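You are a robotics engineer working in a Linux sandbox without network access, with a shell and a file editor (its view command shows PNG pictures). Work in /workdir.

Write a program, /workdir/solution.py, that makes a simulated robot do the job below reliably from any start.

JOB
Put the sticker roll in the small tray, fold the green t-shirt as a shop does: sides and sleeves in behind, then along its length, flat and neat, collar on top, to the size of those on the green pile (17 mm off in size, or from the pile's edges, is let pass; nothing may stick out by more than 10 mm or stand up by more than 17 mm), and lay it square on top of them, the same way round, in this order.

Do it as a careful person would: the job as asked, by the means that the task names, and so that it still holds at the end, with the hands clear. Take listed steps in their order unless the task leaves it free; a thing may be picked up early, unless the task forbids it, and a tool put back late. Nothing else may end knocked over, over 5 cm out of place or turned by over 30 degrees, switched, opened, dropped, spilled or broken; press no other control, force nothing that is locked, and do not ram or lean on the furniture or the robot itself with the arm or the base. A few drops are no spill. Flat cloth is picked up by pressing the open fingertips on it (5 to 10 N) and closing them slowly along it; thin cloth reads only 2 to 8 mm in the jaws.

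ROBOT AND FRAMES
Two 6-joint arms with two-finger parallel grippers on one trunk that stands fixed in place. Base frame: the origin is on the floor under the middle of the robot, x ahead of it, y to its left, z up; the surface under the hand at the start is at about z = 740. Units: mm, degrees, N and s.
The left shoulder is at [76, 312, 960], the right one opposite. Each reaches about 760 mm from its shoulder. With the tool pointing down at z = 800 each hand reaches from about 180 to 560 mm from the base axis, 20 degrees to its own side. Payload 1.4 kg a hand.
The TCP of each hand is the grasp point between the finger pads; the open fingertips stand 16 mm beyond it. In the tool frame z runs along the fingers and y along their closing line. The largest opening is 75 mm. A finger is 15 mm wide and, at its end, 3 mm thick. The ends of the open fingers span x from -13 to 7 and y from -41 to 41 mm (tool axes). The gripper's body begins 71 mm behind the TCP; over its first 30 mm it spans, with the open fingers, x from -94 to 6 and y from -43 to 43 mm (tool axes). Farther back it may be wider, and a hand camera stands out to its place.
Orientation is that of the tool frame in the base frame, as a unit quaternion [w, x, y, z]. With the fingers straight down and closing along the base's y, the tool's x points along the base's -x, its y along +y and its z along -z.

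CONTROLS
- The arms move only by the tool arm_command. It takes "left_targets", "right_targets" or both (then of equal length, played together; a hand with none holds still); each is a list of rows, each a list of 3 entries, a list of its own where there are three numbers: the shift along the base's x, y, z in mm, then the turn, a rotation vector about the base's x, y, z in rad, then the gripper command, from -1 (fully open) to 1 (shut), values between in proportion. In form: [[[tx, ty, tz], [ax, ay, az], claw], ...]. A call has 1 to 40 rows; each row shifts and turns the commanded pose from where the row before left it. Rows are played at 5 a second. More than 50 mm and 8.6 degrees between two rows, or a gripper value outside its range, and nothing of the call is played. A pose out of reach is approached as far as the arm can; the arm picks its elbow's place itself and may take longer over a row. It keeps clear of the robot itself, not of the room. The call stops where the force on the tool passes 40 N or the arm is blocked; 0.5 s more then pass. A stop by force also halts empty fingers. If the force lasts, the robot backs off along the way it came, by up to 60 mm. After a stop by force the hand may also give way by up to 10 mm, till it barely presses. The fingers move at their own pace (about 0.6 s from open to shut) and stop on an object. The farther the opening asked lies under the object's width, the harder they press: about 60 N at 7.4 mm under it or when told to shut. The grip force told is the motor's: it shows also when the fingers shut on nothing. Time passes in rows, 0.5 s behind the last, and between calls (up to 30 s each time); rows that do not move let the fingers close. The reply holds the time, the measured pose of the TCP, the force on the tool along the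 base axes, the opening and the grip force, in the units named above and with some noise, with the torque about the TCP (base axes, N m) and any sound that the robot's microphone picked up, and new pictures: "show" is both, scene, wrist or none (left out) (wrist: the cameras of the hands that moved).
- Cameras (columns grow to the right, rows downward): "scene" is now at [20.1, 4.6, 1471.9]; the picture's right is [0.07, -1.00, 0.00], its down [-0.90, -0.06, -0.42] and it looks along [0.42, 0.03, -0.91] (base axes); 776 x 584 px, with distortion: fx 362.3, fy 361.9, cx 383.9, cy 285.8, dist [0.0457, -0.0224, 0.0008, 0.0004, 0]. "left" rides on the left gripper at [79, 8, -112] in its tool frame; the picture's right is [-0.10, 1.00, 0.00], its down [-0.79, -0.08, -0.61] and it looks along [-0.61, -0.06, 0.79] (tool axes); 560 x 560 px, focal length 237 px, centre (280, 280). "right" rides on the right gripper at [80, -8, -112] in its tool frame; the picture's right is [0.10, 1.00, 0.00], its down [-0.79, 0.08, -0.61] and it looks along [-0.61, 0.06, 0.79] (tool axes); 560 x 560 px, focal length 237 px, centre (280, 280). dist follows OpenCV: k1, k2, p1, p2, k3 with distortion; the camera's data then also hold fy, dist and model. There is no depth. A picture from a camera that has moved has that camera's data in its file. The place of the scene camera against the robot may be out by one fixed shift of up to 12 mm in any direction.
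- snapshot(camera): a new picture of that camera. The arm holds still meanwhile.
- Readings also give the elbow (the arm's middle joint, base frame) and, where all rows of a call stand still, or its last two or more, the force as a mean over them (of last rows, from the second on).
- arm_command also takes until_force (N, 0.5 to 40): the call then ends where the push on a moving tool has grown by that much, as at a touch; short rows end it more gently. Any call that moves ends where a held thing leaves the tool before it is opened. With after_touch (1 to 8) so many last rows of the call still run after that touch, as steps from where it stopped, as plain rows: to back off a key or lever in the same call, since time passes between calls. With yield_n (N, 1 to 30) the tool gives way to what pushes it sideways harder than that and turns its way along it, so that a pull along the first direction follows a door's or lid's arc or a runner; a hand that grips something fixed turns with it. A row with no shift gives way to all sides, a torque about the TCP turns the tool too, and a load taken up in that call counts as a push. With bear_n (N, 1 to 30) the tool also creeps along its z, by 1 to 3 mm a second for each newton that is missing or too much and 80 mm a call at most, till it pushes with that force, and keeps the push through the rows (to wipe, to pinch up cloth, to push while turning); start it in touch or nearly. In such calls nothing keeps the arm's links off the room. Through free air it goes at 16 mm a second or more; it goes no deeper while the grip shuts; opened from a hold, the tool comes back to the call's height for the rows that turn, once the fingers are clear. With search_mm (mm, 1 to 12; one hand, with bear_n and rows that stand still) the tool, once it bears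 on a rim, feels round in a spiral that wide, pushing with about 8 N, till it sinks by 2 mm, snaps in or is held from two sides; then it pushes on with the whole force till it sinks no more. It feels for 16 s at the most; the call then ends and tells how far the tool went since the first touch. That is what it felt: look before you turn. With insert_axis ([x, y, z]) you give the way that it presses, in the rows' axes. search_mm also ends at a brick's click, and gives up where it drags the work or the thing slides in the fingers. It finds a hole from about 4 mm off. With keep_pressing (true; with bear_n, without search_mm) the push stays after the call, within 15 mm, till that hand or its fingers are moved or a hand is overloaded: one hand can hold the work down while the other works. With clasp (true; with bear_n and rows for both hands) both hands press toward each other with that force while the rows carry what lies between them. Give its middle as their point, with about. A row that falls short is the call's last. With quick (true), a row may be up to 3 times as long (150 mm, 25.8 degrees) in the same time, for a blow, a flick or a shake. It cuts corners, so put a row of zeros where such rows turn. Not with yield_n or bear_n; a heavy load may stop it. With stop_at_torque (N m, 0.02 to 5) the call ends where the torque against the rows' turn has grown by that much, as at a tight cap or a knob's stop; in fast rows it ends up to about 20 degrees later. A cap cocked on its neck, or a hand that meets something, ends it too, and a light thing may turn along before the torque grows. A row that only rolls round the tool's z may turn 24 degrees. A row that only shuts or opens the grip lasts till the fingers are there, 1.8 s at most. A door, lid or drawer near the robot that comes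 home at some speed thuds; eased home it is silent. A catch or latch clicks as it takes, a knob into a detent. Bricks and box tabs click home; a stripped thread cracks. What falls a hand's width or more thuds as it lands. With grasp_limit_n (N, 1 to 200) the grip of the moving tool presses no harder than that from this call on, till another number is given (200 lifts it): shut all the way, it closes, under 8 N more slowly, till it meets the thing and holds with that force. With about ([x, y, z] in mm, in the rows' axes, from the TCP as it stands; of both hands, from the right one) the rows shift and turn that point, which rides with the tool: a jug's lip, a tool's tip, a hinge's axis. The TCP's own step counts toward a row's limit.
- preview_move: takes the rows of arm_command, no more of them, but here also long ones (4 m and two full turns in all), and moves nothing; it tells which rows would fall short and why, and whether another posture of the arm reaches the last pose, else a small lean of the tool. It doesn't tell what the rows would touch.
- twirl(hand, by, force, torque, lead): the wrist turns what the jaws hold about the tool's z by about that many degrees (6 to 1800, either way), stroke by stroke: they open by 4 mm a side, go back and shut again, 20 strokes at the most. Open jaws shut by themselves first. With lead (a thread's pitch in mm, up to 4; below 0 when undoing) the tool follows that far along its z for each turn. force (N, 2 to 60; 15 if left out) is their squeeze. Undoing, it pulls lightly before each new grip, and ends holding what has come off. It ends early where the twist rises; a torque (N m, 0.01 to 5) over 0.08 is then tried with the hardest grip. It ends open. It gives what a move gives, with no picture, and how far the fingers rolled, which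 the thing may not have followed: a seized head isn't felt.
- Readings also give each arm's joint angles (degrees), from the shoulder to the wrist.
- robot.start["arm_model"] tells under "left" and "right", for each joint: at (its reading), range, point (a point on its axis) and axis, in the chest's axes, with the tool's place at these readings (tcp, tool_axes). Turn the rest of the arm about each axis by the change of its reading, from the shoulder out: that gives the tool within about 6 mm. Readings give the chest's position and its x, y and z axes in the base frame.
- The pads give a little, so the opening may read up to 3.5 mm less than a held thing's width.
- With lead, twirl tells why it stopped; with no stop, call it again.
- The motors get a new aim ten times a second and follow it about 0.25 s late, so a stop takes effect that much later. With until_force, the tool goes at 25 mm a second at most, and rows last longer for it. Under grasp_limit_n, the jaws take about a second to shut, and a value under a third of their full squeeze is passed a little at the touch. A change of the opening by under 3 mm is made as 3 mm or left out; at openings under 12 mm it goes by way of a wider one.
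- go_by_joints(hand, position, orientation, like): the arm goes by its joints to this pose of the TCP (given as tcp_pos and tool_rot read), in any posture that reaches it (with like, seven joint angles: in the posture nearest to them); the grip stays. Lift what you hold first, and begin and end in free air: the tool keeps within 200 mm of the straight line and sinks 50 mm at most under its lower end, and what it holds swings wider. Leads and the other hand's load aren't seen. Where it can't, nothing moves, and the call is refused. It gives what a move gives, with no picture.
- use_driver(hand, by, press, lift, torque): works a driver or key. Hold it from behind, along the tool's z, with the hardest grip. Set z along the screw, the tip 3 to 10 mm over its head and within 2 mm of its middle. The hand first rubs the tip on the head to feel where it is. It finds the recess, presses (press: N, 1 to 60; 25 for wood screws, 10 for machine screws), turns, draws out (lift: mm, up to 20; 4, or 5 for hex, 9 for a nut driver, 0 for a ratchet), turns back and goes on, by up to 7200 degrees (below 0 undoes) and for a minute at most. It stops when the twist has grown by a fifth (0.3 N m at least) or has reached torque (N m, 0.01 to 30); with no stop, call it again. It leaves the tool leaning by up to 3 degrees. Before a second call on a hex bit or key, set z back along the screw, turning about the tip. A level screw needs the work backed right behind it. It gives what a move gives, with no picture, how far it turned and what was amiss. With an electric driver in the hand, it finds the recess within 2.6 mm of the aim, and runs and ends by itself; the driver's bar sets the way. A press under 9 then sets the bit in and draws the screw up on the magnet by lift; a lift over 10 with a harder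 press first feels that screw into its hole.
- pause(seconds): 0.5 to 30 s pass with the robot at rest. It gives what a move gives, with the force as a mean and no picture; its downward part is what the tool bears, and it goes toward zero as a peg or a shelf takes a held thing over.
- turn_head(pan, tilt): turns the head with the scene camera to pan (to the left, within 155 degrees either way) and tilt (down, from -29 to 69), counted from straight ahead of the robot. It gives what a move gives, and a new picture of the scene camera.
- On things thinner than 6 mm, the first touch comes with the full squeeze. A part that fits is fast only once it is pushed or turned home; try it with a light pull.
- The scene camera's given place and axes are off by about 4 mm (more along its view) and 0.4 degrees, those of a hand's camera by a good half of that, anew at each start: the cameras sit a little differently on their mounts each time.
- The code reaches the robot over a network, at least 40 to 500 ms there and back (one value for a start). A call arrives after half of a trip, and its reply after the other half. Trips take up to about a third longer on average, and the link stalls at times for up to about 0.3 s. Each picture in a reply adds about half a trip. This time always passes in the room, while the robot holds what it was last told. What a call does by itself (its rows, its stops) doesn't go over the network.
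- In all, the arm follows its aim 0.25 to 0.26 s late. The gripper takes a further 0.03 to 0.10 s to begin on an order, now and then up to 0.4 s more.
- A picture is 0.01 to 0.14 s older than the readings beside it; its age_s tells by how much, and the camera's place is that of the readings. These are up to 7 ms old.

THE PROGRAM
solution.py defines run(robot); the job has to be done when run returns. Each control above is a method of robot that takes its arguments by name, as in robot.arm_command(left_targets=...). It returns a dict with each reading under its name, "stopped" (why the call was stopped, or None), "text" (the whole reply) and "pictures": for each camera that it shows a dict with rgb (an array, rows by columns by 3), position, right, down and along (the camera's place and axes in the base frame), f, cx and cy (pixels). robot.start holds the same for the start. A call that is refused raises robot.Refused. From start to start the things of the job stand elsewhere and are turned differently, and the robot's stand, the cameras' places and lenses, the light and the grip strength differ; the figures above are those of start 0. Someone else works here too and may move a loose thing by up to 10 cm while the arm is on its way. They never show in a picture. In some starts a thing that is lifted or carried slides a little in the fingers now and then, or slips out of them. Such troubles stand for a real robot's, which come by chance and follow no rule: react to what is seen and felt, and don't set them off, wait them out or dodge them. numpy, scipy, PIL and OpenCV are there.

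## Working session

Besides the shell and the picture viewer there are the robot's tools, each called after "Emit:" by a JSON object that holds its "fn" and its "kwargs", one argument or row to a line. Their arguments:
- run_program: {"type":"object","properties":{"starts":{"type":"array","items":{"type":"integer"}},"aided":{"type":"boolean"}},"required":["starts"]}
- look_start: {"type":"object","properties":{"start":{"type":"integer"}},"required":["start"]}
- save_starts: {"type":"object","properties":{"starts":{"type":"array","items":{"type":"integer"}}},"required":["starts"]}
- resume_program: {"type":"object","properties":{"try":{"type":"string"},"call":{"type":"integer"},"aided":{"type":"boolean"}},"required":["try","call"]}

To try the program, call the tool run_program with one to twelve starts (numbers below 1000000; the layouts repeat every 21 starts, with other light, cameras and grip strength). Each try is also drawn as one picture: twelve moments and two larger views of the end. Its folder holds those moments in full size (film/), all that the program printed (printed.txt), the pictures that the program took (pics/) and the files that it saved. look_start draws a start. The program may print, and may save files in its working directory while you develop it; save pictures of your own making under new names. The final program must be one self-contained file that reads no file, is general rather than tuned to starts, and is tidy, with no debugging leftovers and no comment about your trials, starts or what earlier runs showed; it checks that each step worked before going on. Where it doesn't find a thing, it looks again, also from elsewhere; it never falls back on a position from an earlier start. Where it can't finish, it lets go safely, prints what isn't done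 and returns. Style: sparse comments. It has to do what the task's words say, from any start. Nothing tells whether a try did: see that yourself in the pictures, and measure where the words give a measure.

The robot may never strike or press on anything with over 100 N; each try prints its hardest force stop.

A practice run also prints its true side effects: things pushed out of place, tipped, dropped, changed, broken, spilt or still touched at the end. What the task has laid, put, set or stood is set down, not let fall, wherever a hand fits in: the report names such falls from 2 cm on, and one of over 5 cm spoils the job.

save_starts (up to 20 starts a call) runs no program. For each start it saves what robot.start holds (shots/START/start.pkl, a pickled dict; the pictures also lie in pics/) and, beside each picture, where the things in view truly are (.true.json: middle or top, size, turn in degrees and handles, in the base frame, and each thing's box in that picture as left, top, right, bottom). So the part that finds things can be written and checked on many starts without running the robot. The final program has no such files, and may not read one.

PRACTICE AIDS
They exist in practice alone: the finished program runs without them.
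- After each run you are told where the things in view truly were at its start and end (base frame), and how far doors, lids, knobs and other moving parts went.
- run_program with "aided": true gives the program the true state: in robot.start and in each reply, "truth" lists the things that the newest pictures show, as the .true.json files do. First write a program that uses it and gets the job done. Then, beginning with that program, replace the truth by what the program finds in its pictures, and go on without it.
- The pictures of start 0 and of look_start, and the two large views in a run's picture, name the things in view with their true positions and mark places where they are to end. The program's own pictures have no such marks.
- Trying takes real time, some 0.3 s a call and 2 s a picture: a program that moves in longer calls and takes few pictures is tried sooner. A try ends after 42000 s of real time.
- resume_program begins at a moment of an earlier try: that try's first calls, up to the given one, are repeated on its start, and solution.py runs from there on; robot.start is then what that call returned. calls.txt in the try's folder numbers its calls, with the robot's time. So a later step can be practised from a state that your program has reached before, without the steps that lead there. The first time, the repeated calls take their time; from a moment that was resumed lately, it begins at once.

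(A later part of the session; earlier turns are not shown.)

View /workdir/pics/m.png

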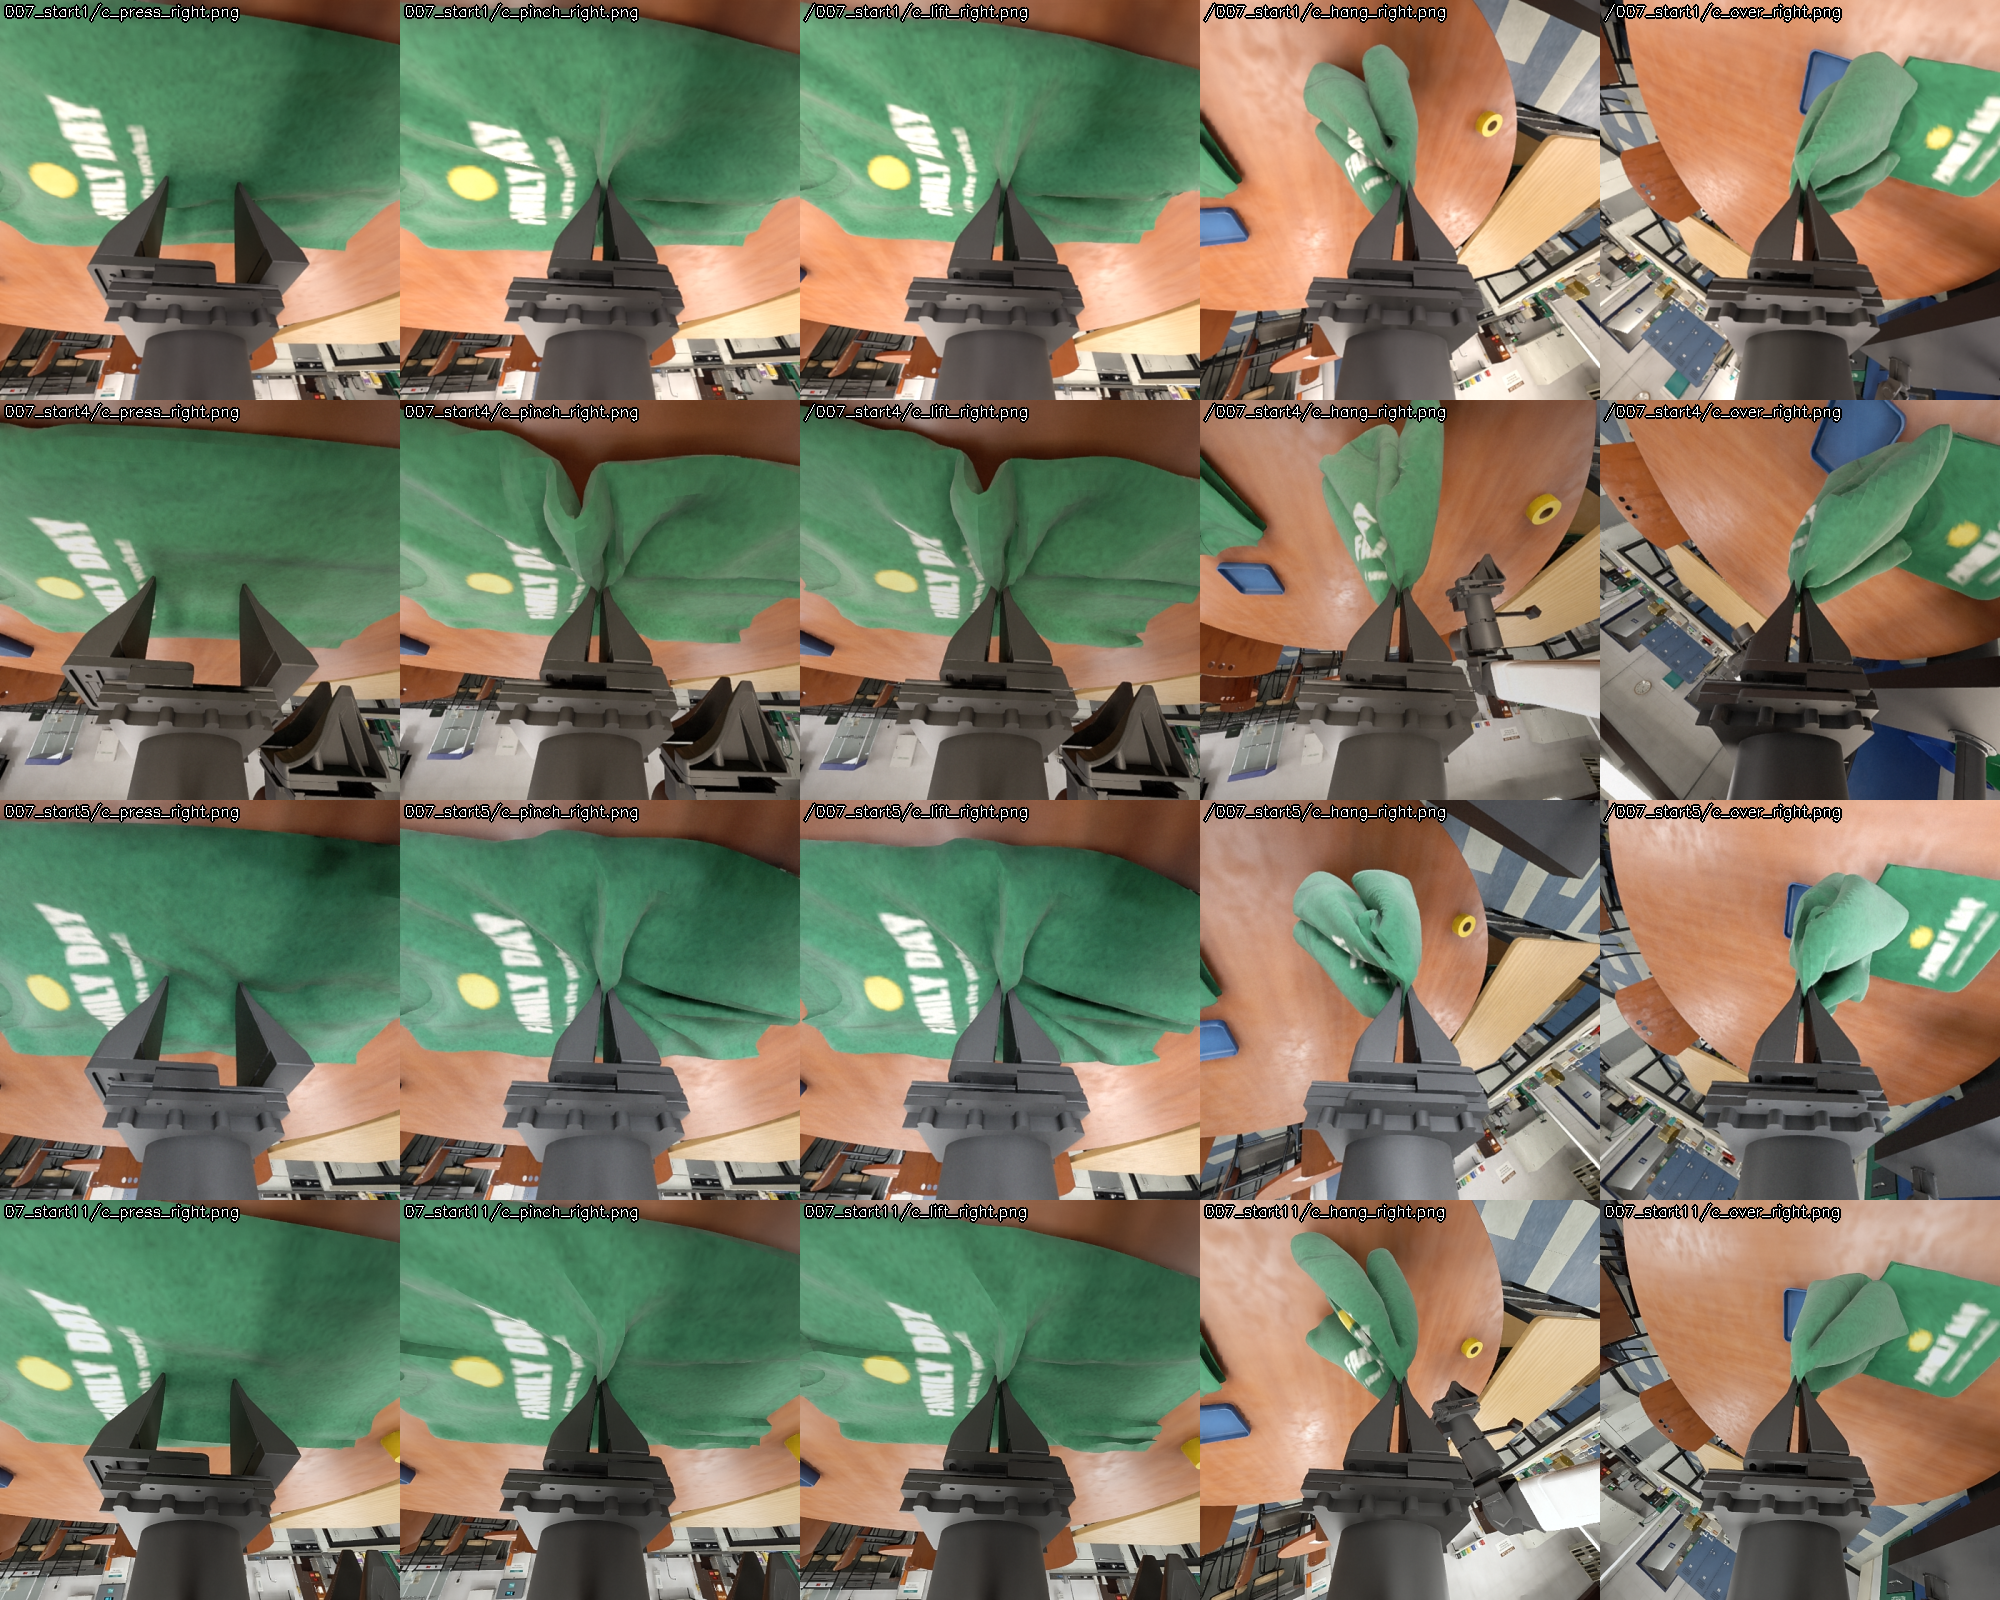

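```bash
cd /workdir && ls && cat mk.sh && wc -l src/*.py && cat src/a_geo.py src/c_bot.py
```

```text
__pycache__
cal.pkl
cal.py
cal.txt
crop.py
e1.py
e2.py
e3.py
lib.py
mk.sh
mont.py
om.py
pics
runs
shots
solution.py
src
start0
t1.py
t2.py
t3.py
vis.py
#!/bin/bash
cd /workdir/src; cat a_geo.py dbg.py b_see.py c_bot.py d_cloth.py "$@" > /workdir/solution.py && python3 -m py_compile /workdir/solution.py
   99 src/a_geo.py
  246 src/b_see.py
   86 src/c_bot.py
  135 src/d_cloth.py
   42 src/dbg.py
   43 src/x1.py
  651 total
import cv2
import numpy as np
from scipy import ndimage as ndi
from scipy.optimize import least_squares
from scipy.spatial.transform import Rotation

SIDES = ('left', 'right')
UP = np.array([0.0, 0.0, 1.0])
TABLE = 740.0
CLOTH = TABLE + 3
TIP = 16.0
SHOULDER = {'left': np.array([60.0, 300.0, 960.0]), 'right': np.array([60.0, -300.0, 960.0])}


class Failed(Exception):
    pass


# ---------------------------------------------------------------- geometry

def vec(*a):
    return np.array(a, float)


def unit(v):
    return np.asarray(v, float) / np.linalg.norm(v)


def at(p, z):
    return vec(p[0], p[1], z)


def way(deg):
    return vec(np.cos(np.radians(deg)), np.sin(np.radians(deg)), 0)


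def heading(v):
    return float(np.degrees(np.arctan2(v[1], v[0])))


def wrap(deg, period=360.0):
    return (deg + period / 2) % period - period / 2


def spin(rotvec):
    return Rotation.from_rotvec(rotvec).as_matrix()


def tool(towards, pitch=0.0, roll=0.0):
    """Fingers down, camera side at heading `towards`. Pitch leans the wrist to the camera side,
    roll tips the hand about that heading."""
    x = way(towards)
    down = np.stack([x, np.cross(-UP, x), -UP], 1)
    return spin(x * np.radians(roll)) @ down @ spin([0, -np.radians(pitch), 0])


def margin(side, tip, R):
    """Room left to the arm's limits (about in degrees) with the fingertips at tip; below 0 is out of reach."""
    z = R[:, 2]
    w = tip - 44 * R[:, 0] - (166.3 + TIP) * z - SHOULDER[side]
    e = unit([w[0], w[1], 0])
    pitch = np.arctan2(z @ e, -z[2])
    yaw = np.degrees(np.arcsin(np.clip(z @ np.cross(UP, e), -1, 1)))
    x0 = -(e * np.cos(pitch) + UP * np.sin(pitch))
    roll = np.degrees(np.arctan2(np.cross(x0, R[:, 0]) @ z, x0 @ R[:, 0]))
    k = w - 74 * (e * np.sin(pitch) - UP * np.cos(pitch))
    r, h = k @ e - 20, k[2]
    span = np.hypot(r, h)
    bend = np.arccos(np.clip((span ** 2 - 264.0 ** 2 - 252.2 ** 2) / (2 * 264.0 * 252.2), -1, 1))
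    shoulder = np.degrees(np.arctan2(r, h) - np.arctan2(252.2 * np.sin(bend), 264.0 + 252.2 * np.cos(bend)))
    elbow = np.degrees(bend) + 13.8
    wrist = 180 - np.degrees(pitch) - shoulder - elbow
    return min((510 - span) / 2, 172 - elbow, 88 - abs(wrist), 85 - abs(yaw), 118 - abs(roll), 85 - abs(heading(e)))


def project(cam, P):
    d = np.asarray(P, np.float32) - np.float32(cam['position'])
    z = d @ np.float32(cam['along'])
    z = np.maximum(z, 1.0)
    x, y = d @ np.float32(cam['right']) / z, d @ np.float32(cam['down']) / z
    if cam.get('dist') is not None:
        k1, k2, p1, p2, k3 = map(float, cam['dist'])
        r = np.minimum(x * x + y * y, 2.5)
        s = 1 + r * (k1 + r * (k2 + r * k3))
        x, y = x * s + 2 * p1 * x * y + p2 * (r + 2 * x * x), y * s + p1 * (r + 2 * y * y) + 2 * p2 * x * y
    return np.stack([cam['f'] * x + cam['cx'], cam.get('fy', cam['f']) * y + cam['cy']], -1).astype(np.float32)


def rays(cam, uv):
    uv = np.asarray(uv, float).reshape(-1, 1, 2)
    K = np.array([[cam['f'], 0, cam['cx']], [0, cam.get('fy', cam['f']), cam['cy']], [0, 0, 1]], float)
    dist = np.zeros(5) if cam.get('dist') is None else np.asarray(cam['dist'], float)
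    xy = cv2.undistortPoints(uv, K, dist).reshape(-1, 2)
    return xy[:, :1] * cam['right'] + xy[:, 1:] * cam['down'] + cam['along']


def onto(origin, directions, z):
    return origin + directions * ((z - origin[2]) / np.minimum(directions[:, 2], -1e-3))[:, None]


# ---------------------------------------------------------------- moving

def claw(mm):
    return float(np.clip(1 - mm / 37.5, -1, 1))


class Arms:
    """Moves the fingertips in the scene camera's frame, allowing for each arm's last measured error."""

    def __init__(self, robot):
        self.robot = robot
        self.now = robot.start
        self.grip = {s: 1.0 if self.now[s + '_gripper_force'] > 20 else claw(self.width(s)) for s in SIDES}
        self.error = {s: np.zeros(6) for s in SIDES}

    def width(self, side):
        return self.now[side + '_gripper_width']

    def read(self, side):
        w, x, y, z = self.now[side + '_tool_rot']
        R = Rotation.from_quat([x, y, z, w]).as_matrix()
        return np.array(self.now[side + '_tcp_pos']) + TIP * R[:, 2], R

    def pose(self, side):
        tip, R = self.read(side)
        return tip + self.error[side][:3], spin(self.error[side][3:]) @ R

    def play(self, rows, **options):
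        count = len(next(iter(rows.values())))
        show = options.pop('show', None)
        for i in range(0, count, 40):
            extra = {'show': show} if show and i + 40 >= count else {}
            self.now = self.robot.arm_command(**{s + '_targets': r[i:i + 40] for s, r in rows.items()}, **options, **extra)
            for s, r in rows.items():
                self.grip[s] = r[i:i + 40][-1][2]
            if self.now['stopped']:
                break
        dbg_state(self, rows, options)
        return not self.now['stopped']

    def go(self, paths, step=45.0, turn=8.0, rest=0, **options):
        """paths: for each hand a list of (fingertip place, orientation[, opening]), played side by side."""
        state = {s: self.pose(s) + (self.grip[s],) for s in paths}
        rows = {s: [] for s in paths}
        for goals in zip(*paths.values()):
            legs = {}
            for s, (tip, R, *opening) in zip(paths, goals):
                tip0, R0, g0 = state[s]
                state[s] = (tip, R, claw(opening[0]) if opening else g0)
                legs[s] = (tip - TIP * R[:, 2] - tip0 + TIP * R0[:, 2], Rotation.from_matrix(R @ R0.T).as_rotvec(), g0)
            n = int(max(max(np.linalg.norm(d) / step, np.degrees(np.linalg.norm(r)) / turn) for d, r, _ in legs.values())) + 1
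            for s, (d, r, g0) in legs.items():
                rows[s] += [[(d / n).tolist(), (r / n).tolist(), state[s][2]]] * n
        for s in rows:
            rows[s] += [[[0, 0, 0], [0, 0, 0], state[s][2]]] * rest
        return self.play(rows, **options)

    def fingers(self, sides, openings, **options):
        # A row that does not move at all would wait for the fingers each time.
        return self.play({s: [[[0, 0, 0.2 * (-1) ** k], [0, 0, 0], claw(mm)] for k, mm in enumerate(openings)]
                          for s in sides}, **options)

    def picture(self, camera):
        return self.robot.snapshot(camera=camera)['pictures'][camera]

    def locate(self, side, field, z):
        """Measures the hand's true pose against a known cloth outline."""
        cam = self.now['pictures'].get(side) or self.picture(side)
        x = register(cam, self.read(side)[0], field, z, self.error[side])
        if x is not None:
            self.error[side] = x
        return x is not None

    def park(self, sides=SIDES):
        paths = {}
        for s in sides:
            tip, R = self.pose(s)
            out = 1 if s == 'left' else -1
            paths[s] = [(at(tip, max(tip[2], 850)), R), (vec(230, out * 520, 930), tool(180 + out * 10))]
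        self.go(paths)

    def overview(self):
        self.park()
        return self.picture('scene')
```

```bash
cd /workdir && cat src/b_see.py src/d_cloth.py src/x1.py src/dbg.py
```

```text
# ---------------------------------------------------------------- seeing

GRID = vec(120, -760)
GRID_SHAPE = (760, 1420)


def top_view(cam, z):
    """The picture as it falls on the level plane at z, 1 mm a pixel; rows are x, columns y."""
    P = np.empty(GRID_SHAPE + (3,), np.float32)
    P[..., 0] = GRID[0] + np.arange(GRID_SHAPE[0])[:, None]
    P[..., 1] = GRID[1] + np.arange(GRID_SHAPE[1])
    P[..., 2] = z
    uv = project(cam, P)
    return cv2.remap(np.ascontiguousarray(cam['rgb']), uv[..., 0], uv[..., 1], cv2.INTER_CUBIC)


def disc(r):
    return cv2.getStructuringElement(cv2.MORPH_ELLIPSE, (2 * r + 1, 2 * r + 1))


def grow(mask, r):
    op = cv2.dilate if r > 0 else cv2.erode
    return op(mask.astype(np.uint8), disc(abs(r))).astype(bool)


def opened(mask, r):
    return grow(grow(mask, -r), r)


def filled(mask):
    out = np.zeros(mask.shape, np.uint8)
    cv2.drawContours(out, cv2.findContours(mask.astype(np.uint8), cv2.RETR_EXTERNAL, cv2.CHAIN_APPROX_NONE)[0], -1, 1, -1)
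    return out.astype(bool)


def blobs(mask, least):
    n, labels, stats, _ = cv2.connectedComponentsWithStats(mask.astype(np.uint8), connectivity=4)
    order = sorted(range(1, n), key=lambda i: -stats[i, cv2.CC_STAT_AREA])
    return [labels == i for i in order if stats[i, cv2.CC_STAT_AREA] >= least]


def points(mask):
    return np.argwhere(mask) + GRID


def outline(mask):
    return points(mask & ~grow(mask, -1))


class Colours:
    def __init__(self, rgb, blur=0.7):
        r, g, b = cv2.split(cv2.GaussianBlur(rgb.astype(np.float32), (0, 0), blur))
        self.light = (r + g + b) / 3
        self.hue = (g - r) / (g + r + 20)
        self.green = (self.hue > 0.09) & (g > 1.04 * b)
        self.wood = (self.hue < -0.075) & (r > 1.25 * b) & (g < 0.84 * r)
        self.yellow = (g > 0.74 * r) & (r > 0.85 * g) & (g - b > 0.2 * g + 12) & (g > 70)
        self.blue = (b > 1.45 * r + 5) & (b > 1.15 * g)

    def cloth(self):
        """Green cloth, its edge taken half way between its colour and the table's."""
        core = opened(self.green, 2)
        if core.sum() < 200:
            return core
        around = grow(core, 12) & self.wood
        outside = np.median(self.hue[around]) if around.any() else -0.15
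        return grow(core, 3) & (self.hue > (np.median(self.hue[core]) + outside) / 2) & (core | grow(self.wood, 6))


class Layout:
    """The green things on the table, from a picture of the scene camera."""

    def __init__(self, cam, z=CLOTH):
        self.cam = cam
        self.z = z
        self.rgb = top_view(cam, z)
        self.colours = Colours(self.rgb, 1.0)
        green = filled(self.colours.cloth())
        near_wood = grow(opened(self.colours.wood, 3), 8)
        self.parts = []
        for core in blobs(opened(green, 8), 12000):
            part = green & grow(core, 14)
            if (near_wood & part & ~grow(part, -1)).sum() > 250:
                self.parts.append(part)

    def nearest(self, p):
        if not self.parts:
            raise Failed('no green cloth is in view')
        return min(self.parts, key=lambda m: np.linalg.norm(points(m)[::20].mean(0) - p[:2]))

    def emblem(self, part):
        """Middle of the yellow spot on the chest, if it shows."""
        found = blobs(opened(self.colours.yellow & grow(part, -10), 4), 300)
        return points(found[0]).mean(0) if found else None


def distance_field(mask):
    m = mask.astype(np.uint8)
    d = cv2.distanceTransform(1 - m, cv2.DIST_L2, 5) - cv2.distanceTransform(m, cv2.DIST_L2, 5)
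    return cv2.GaussianBlur(d - 0.5 * np.sign(d), (0, 0), 1.5)


def sample(field, P):
    return ndi.map_coordinates(field, (P[:, :2] - GRID).T, output=float, order=1, mode='nearest')


def cloth_edge(cam):
    """Pixels where green cloth borders on the table."""
    c = Colours(cam['rgb'])
    cloth = c.cloth()
    edge = cloth & ~grow(cloth, -1) & grow(opened(c.wood, 2), 4)
    edge[:3], edge[-3:], edge[:, :3], edge[:, -3:] = False, False, False, False
    v, u = np.nonzero(edge)
    gv, gu = np.gradient(cv2.GaussianBlur(cloth.astype(np.float32), (0, 0), 1.5))
    n = np.stack([gu[v, u], gv[v, u]], 1)
    return np.stack([u, v], 1) - 0.5 * n / (np.linalg.norm(n, axis=1, keepdims=True) + 1e-9)


def register(cam, pivot, field, z, guess, spread=(15.0, 4.0)):
    """Shift of pivot and turn about it that lay the hand camera's cloth edges on the known outline."""
    uv = cloth_edge(cam)
    if len(uv) < 100:
        return None
    view = rays(cam, uv[::max(1, len(uv) // 900)])
    scale = np.repeat([spread[0], np.radians(spread[1])], 3)

    def ground(x):
        R = spin(x[3:])
        eye = pivot + x[:3] + R @ (cam['position'] - pivot)
        P = onto(eye, view @ R.T, z)
        return P, np.linalg.norm(P - eye, axis=1)

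    x = np.array(guess, float)
    for gate in (28, 12, 5):
        P, far = ground(x)
        weight = 1 / np.maximum(1, (far / 220) ** 2)
        use = (np.abs(sample(field, P)) < gate * np.maximum(1, far / 300)) & (far < 480)
        if use.sum() < 80:
            return None
        x = least_squares(lambda x: np.r_[(sample(field, ground(x)[0]) * weight)[use], 2.5 * (x - guess) / scale], x,
                          x_scale=scale, loss='cauchy', f_scale=gate / 4, max_nfev=25).x
    P, far = ground(x)
    d = np.abs(sample(field, P))
    close = (d < 12) & (far < 480)
    good = np.mean((d * weight)[close] < 2.5) if close.sum() > 80 else 0
    dbg('  register', x[:3].round(1), np.degrees(x[3:]).round(1), 'n', close.sum(), 'good %.2f' % good)
    if good < 0.6 or np.linalg.norm(x[:3]) > 40 or np.linalg.norm(x[3:]) > 0.17:
        return None
    return x


def fit_line(s, t):
    """t = a + b s, without heed to strays."""
    keep = np.ones(len(s), bool)
    for _ in range(4):
        b, a = np.polyfit(s[keep], t[keep], 1)
        err = np.abs(t - a - b * s)
        keep = err < max(1.5, 2.5 * np.median(err))
    return a, b


class Shirt:
    """Frame on the lying shirt: s runs from the hem to the collar, t across, away from the robot."""

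    def __init__(self, layout, part, along=None):
        self.mask = part
        self.field = distance_field(part)
        self.z = layout.z
        edge = outline(part)
        self.spot = layout.emblem(part)
        if self.spot is None:
            raise Failed("the shirt's print does not show")
        middle = points(part)[::10].mean(0)
        angle = heading(self.spot - middle) if along is None else heading(along)
        # The hem and the sides of the lower body give the direction.
        lower = edge[(edge - middle) @ way(angle)[:2] < 20]
        tries = angle + np.arange(-25, 25, 0.5)
        angle = max(tries, key=lambda a: sum((np.bincount(((lower @ way(a + k)[:2] + 2000) / 3).astype(int)) ** 2).sum()
                                             for k in (0, 90)))
        for _ in range(2):
            self.u = way(angle)
            self.v = way(angle + 90) * np.sign(way(angle + 90)[0])
            s, t = (edge - middle) @ self.u[:2], (edge - middle) @ self.v[:2]
            start, self.length = np.percentile(s, 2), s.max()
            body = (s > start + 15) & (s < start + 0.5 * (self.length - start))
            mid = (t[body].min() + t[body].max()) / 2
            lines = [fit_line(s[body & half], t[body & half]) for half in (t < mid, t > mid)]
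            angle += np.degrees(np.mean([b for _, b in lines])) * np.cross(self.u, self.v)[2]
        hem = np.median(s[(s < start + 15) & (np.abs(t - mid) < 70)])
        centre = np.mean([a + b * hem for a, b in lines])
        self.origin = at(middle, 0) + self.u * hem + self.v * centre
        self.length -= hem
        self.s, self.t = s - hem, t - centre
        self.half = (lines[1][0] - lines[0][0] + (lines[1][1] - lines[0][1]) * (hem + 100)) / 2

    def point(self, s, t, z=CLOTH):
        return at(self.origin + self.u * s + self.v * t, z)

    def local(self, p):
        d = at(p, 0) - self.origin
        return d @ self.u, d @ self.v

    def edge_at(self, s, sign, reach=12):
        """t of the near (sign -1) or far (+1) edge at s."""
        t = self.t[np.abs(self.s - s) < reach] * sign
        return sign * np.median(t[t > t.max() - 12])

    def top_at(self, t):
        return self.s[np.abs(self.t - t) < 3].max()


class Stack:
    """The uppermost folded shirt of a pile: middle, direction of the collar, width and length."""

    def __init__(self, cam, near, z):
        layout = Layout(cam, z)
        part = layout.nearest(near)
        self.whole = part
        light = layout.colours.light
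        bright = part & (light > 0.76 * np.median(light[part & layout.colours.green]))
        self.mask = filled(blobs(opened(bright, 5), 5000)[0])
        self.spot = layout.emblem(self.mask)
        if self.spot is None:
            raise Failed('the print on the pile does not show')
        white = points(grow(self.mask, -8) & (layout.colours.hue < 0.06) & ~grow(layout.colours.yellow, 4))
        white = white[np.linalg.norm(white - self.spot, axis=1) < 110]
        if len(white) < 300:
            raise Failed('the lettering on the pile does not show')
        edge = outline(self.mask)
        angle = heading(self.spot - white.mean(0))
        angle = max(angle + np.arange(-25, 25, 0.5), key=lambda a: sum(
            (np.bincount(((edge @ way(a + k)[:2] + 2000) / 5).astype(int)) ** 2).sum() for k in (0, 90)))
        middle = edge.mean(0)
        for _ in range(2):
            self.u, self.v = way(angle), way(angle + 90)
            s, t = (edge - middle) @ self.u[:2], (edge - middle) @ self.v[:2]
            body = (s > s.min() + 25) & (s < s.max() - 50)
            sides = [fit_line(s[body & half], t[body & half]) for half in (t < 0, t > 0)]
            foot = (s < s.min() + 25) & (np.abs(t) < 65)
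            fold = fit_line(t[foot], s[foot])
            angle += np.degrees(sides[0][1] + sides[1][1] - fold[1]) / 3
        self.width = sides[1][0] - sides[0][0]
        self.length = s.max() - fold[0]
        self.middle = at(middle, z) + self.u * (s.max() + fold[0]) / 2 + self.v * (sides[0][0] + sides[1][0]) / 2


# ---------------------------------------------------------------- cloth

P = dict(open=50, force=6, rows=6, rel_roll=30, rel_z=8, rel_open=30, sweep=0, drag=30, mid_open=75, mid_force=8,
         lay_roll=30, lay_z=18, lay_sweep=0, fold_s=222, width=184)


def best_pitch(side, towards, spots, pitches=(0, 5, 10, 15, 20, 25, 30, 35)):
    """The least lean with which the hand reaches all (place, roll) spots with room to spare."""
    def room(pitch):
        return min(margin(side, p, tool(towards, pitch, roll)) for p, roll in spots)
    return max(pitches, key=lambda pitch: min(room(pitch), 14) - 0.1 * abs(pitch))


def reachable(side, tip, towards, pitch, roll):
    """The orientation nearest to the wanted roll that the arm can take at this place."""
    rolls = sorted(np.arange(-60, 61, 5.0), key=lambda r: abs(r - roll))
    return tool(towards, pitch, max(rolls, key=lambda r: min(margin(side, tip, tool(towards, pitch, r)), 8)))


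def pinch(arms, spots, shirt, opening, force):
    """Presses the open fingertips on the cloth and gathers it. spots: (place, orientation) for each hand."""
    sides = list(spots)
    arms.go({s: [(p + 90 * UP, R, opening)] for s, (p, R) in spots.items()})
    for height in (45, 22):
        arms.go({s: [(p + height * UP, R)] for s, (p, R) in spots.items()}, step=25, rest=1, show='wrist')
        for s in sides:
            arms.locate(s, shirt.field, shirt.z)
    arms.go({s: [(p + 14 * UP, R)] for s, (p, R) in spots.items()})
    arms.fingers(sides, [opening] * 6, bear_n=force, insert_axis=[0, 0, -1], show='wrist')
    dbg_pics(arms, TAG[0] + '_press', sides)
    arms.fingers(sides, [opening] + list(np.linspace(opening, 12, P['rows'])[1:]) + [0, 0], bear_n=force, insert_axis=[0, 0, -1], show='wrist')
    dbg_pics(arms, TAG[0] + '_pinch', sides)
    return {s: arms.pose(s)[0] for s in sides}


def fold_side(arms, shirt, sign, t_hem, t_top, first):
    """Lifts the fold line till the side hangs free and lays it down with the side underneath."""
    out = shirt.v * sign
    s_top = shirt.top_at(t_top) - 36
    places = {'left': shirt.point(30, t_hem), 'right': shirt.point(s_top, t_top)}
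    towards = {'left': heading(-shirt.u), 'right': heading(shirt.u)}
    lean = {s: np.sign(np.cross(way(towards[s]), UP) @ out) for s in SIDES}
    pitch = {s: best_pitch(s, towards[s], [(places[s] + 45 * UP, 0), (places[s], 0)]) for s in SIDES}
    dbg('fold', sign, places, pitch)
    held = pinch(arms, {s: (places[s], tool(towards[s], pitch[s])) for s in SIDES}, shirt, P['open'], P['force'])
    floor = {s: held[s][2] for s in SIDES}
    apart = {'left': -2 * shirt.u, 'right': 2 * shirt.u}

    def path(*stations):
        paths = {s: [] for s in SIDES}
        for inward, height, roll in stations:
            for s in SIDES:
                tip = at(places[s] + apart[s] - out * inward, floor[s] + height)
                paths[s].append((tip, reachable(s, tip, towards[s], pitch[s], roll * lean[s])))
        return paths

    flap = SLEEVE[0] - P["width"] / 2 - 4 - P['open'] / 2
    arms.go(path((8, 35, 0)), step=20)
    if min(arms.width(s) for s in SIDES) < 1.0:
        raise Failed('missed')
    high = flap + 18
    roll = P['rel_roll']
    if first:
        end = -P['drag']
        arms.go(path((high * 0.7, high * 0.9, 0), (flap + end + 10, high, roll / 2)), step=25, show='both')
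    else:
        end = -4
        arms.go(path((30, 75, 0), (75, 125, 0), (120, high, 0), (flap + 10, high, roll / 2)), step=25, show='both')
    dbg_truth(arms, 'top')
    dbg_pics(arms, TAG[0] + '_top')
    arms.go(path((end + flap * 0.5, flap * 0.5 + 12, roll), (end + 15, 18 + P['rel_z'], roll)), step=20)
    arms.go(path((end, P['rel_z'], roll)), step=12, show='wrist')
    dbg_truth(arms, 'down')
    dbg_pics(arms, TAG[0] + '_down', SIDES)
    arms.fingers(SIDES, [P['rel_open']] * 2)
    if P['sweep']:
        arms.go(path((end - P['sweep'], P['rel_z'], roll)), step=12)
    arms.go(path((end - P['sweep'] - 15, 60, roll)), step=25, show='wrist')
    dbg_truth(arms, 'free')
    dbg_pics(arms, TAG[0] + '_free', SIDES)


def fold_onto_pile(arms, strip, pile):
    side = 'right'
    s_fold = strip.length - pile.length - P['fold_s'] + 222 - 14
    t_mid = (strip.edge_at(s_fold, 1) + strip.edge_at(s_fold, -1)) / 2
    place = strip.point(s_fold, t_mid, CLOTH + 4)
    towards = heading(-strip.v)
    final = towards + wrap(heading(pile.u) - heading(strip.u))
    lean = np.sign(np.cross(way(final), UP) @ -pile.u)
    hang = strip.length - s_fold - P['mid_open'] / 2
    top = pile.middle[2] + 4
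    end = pile.middle - pile.u * (pile.length / 2 + 4 - P['mid_open'] / 2)
    pitch = best_pitch(side, towards, [(place + 45 * UP, 0), (place, 0)])
    dbg('length fold', place, s_fold, pitch, 'end', end)

    def over(ahead, height, roll):
        tip = at(end + pile.u * ahead, top + height)
        return tip, reachable(side, tip, final, pitch, roll * lean)

    held = pinch(arms, {side: (place, tool(towards, pitch))}, strip, P['mid_open'], P['mid_force'])[side]
    arms.go({side: [(held + 40 * UP, tool(towards, pitch))]}, step=15, show='both')
    dbg_pics(arms, TAG[0] + '_lift', ['right', 'scene'])
    if arms.width(side) < 1:
        raise Failed('missed')
    high = top + hang + 25
    path = []
    for k in (0.5, 1.0):
        tip = at(held - unit(at(held - SHOULDER[side], 0)) * 70 * k * k, held[2] + (high - held[2]) * k)
        path.append((tip, reachable(side, tip, towards, pitch, 0)))
    arms.go({side: path}, step=20, show='both')
    dbg_truth(arms, 'hang')
    dbg_pics(arms, TAG[0] + '_hang', ['right', 'scene'])
    arms.go({side: [over(hang + 25, hang + 25, P['lay_roll'])]}, step=25, turn=6, rest=2, show='both')
    dbg_truth(arms, 'over')
    dbg_pics(arms, TAG[0] + '_over', ['right', 'scene'])
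    arms.go({side: [over(hang + 10, hang + 2, P['lay_roll']), over(hang / 2, hang / 2 + 10, P['lay_roll'])]}, step=18, show='both')
    dbg_truth(arms, 'half')
    dbg_pics(arms, TAG[0] + '_half', ['right', 'scene'])
    arms.go({side: [over(15, 15 + P['lay_z'], P['lay_roll'])]}, step=18)
    arms.go({side: [over(0, P['lay_z'], P['lay_roll'])]}, step=12, show='both')
    dbg_truth(arms, 'down')
    dbg_pics(arms, TAG[0] + '_down', ['right', 'scene'])
    arms.fingers([side], [25, 45, 45])
    if P['lay_sweep']:
        arms.go({side: [over(-P['lay_sweep'], P['lay_z'] + 10, P['lay_roll'])]}, step=12)
    arms.go({side: [over(-20 - P['lay_sweep'], 90, P['lay_roll'] / 2)]}, step=25, show='both')
    dbg_truth(arms, 'free')
    dbg_pics(arms, TAG[0] + '_free', ['right'])


TAG = ['']
SLEEVE = [0]


def run(robot):
    k = dbg_layout(robot)
    P.update(open=(40, 50, 60)[k % 3], force=(6, 9)[k // 3 % 2], rows=(6, 10)[k // 6 % 2])
    P.update([dict(rel_roll=30, rel_z=8, sweep=0), dict(rel_roll=0, rel_z=10, sweep=35), dict(rel_roll=30, rel_z=25, rel_open=40, sweep=0), dict(rel_roll=45, rel_z=10, sweep=20)][k % 4])
    P.update(mid_open=(75, 60)[k % 2], lay_sweep=(0, 30)[k // 2 % 2])
    dbg(k, P)
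    arms = Arms(robot)
    try:
        arms.park()
        arms.now = robot.turn_head(pan=0, tilt=60)
        cam = arms.now['pictures']['scene']
        dbg_pic('map0', cam)
        layout = Layout(cam)
        shirt = Shirt(layout, layout.parts[0])
        pile = Stack(cam, points(layout.parts[1]).mean(0), 778)
        dbg('pile', pile.middle, heading(pile.u), pile.width, pile.length, [t for t in arms.now['truth'] if t['name'].startswith('folded')])
        SLEEVE[0] = shirt.t.max()
        half = P['width'] / 2 + 4
        TAG[0] = 'a'
        fold_side(arms, shirt, -1, -half, -half, True)
        cam = arms.overview()
        dbg_pic('map1', cam)
        layout = Layout(cam)
        part = layout.nearest(shirt.point(220, 0))
        one = Shirt(layout, part, shirt.u)
        far = [one.edge_at(s, 1) for s in (30, 200)]
        near = [one.edge_at(s, -1) for s in (30, 200, 380)]
        dbg('one', far, near, one.local(one.spot))
        TAG[0] = 'b'
        fold_side(arms, one, 1, far[0] - shirt.half + half, one.local(one.spot)[1] - shirt.local(shirt.spot)[1] + half, False)
        cam = arms.overview()
        dbg_pic('map2', cam)
        layout = Layout(cam, CLOTH + 5)
        strip = Shirt(layout, layout.nearest(shirt.point(220, 0)), shirt.u)
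        dbg('strip', [(round(strip.edge_at(s, -1)), round(strip.edge_at(s, 1))) for s in (30, 120, 200, 300, 380)], strip.local(strip.spot), strip.length)
        dbg_truth(arms, 'strip')
        TAG[0] = 'c'
        fold_onto_pile(arms, strip, pile)
        dbg_pic('map3', arms.overview())
        dbg_truth(arms, 'end')
    except Failed as e:
        print('failed', TAG, e)

import time as _time, pickle as _pickle
_T0 = _time.time()
_LOG = open('log.txt', 'w')


def dbg(*a):
    print(*a, file=_LOG, flush=True)


def dbg_state(arms, rows, options):
    r = arms.now
    arms.calls = getattr(arms, 'calls', 0) + 1
    dbg(' t%.1f w%.0f n%d' % (r['time_s'], _time.time() - _T0, len(next(iter(rows.values())))), *['%s %s F%s w%.1f' % (s[0].upper(), arms.pose(s)[0].round().astype(int).tolist(), np.round(r.get(s + '_mean force', r[s + '_contact_force'])).astype(int).tolist(), r[s + '_gripper_width']) for s in rows], r['stopped'] or '', [l[:150] for l in r['text'].split('\n') if 'short' in l or 'sound' in l or 'heard' in l] or '')


def dbg_truth(arms, tag):
    for t in arms.now.get('truth', []):
        if t['name'] == 'green t-shirt':
            dbg('TRUTH', tag, 'top', t['top_z'], 'c', t['centre'], 'own', np.array(t['own_corners']).astype(int).tolist(), 'neck', t['neck'], 'corners', np.array(t['corners'])[:, :2].astype(int).tolist())


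def dbg_pic(name, cam):
    if 'rgb' in cam:
        cv2.imwrite(name + '.png', cam['rgb'][:, :, ::-1])
        import json
        json.dump({k: np.asarray(v).tolist() for k, v in cam.items() if k != 'rgb'}, open(name + '.json', 'w'))


def dbg_pics(arms, name, cams=('left', 'right', 'scene')):
    for c in cams:
        dbg_pic(name + '_' + c, arms.now['pictures'].get(c) or arms.picture(c))

_LAYOUTS = [[449, 51], [427, -12], [405, 5], [415, 85], [439, 47], [435, 8], [444, 15], [416, 119], [455, 59], [422, -74], [417, 49], [438, -67], [437, 29], [421, 31], [487, -137], [447, 44], [419, 39], [438, 66], [412, 42], [427, 90]]


def dbg_layout(robot):
    for t in robot.start.get('truth', []):
        if t['name'] == 'green t-shirt':
            return int(np.argmin(np.linalg.norm(np.array(_LAYOUTS) - t['centre'][:2], axis=1)))
    return -1
```

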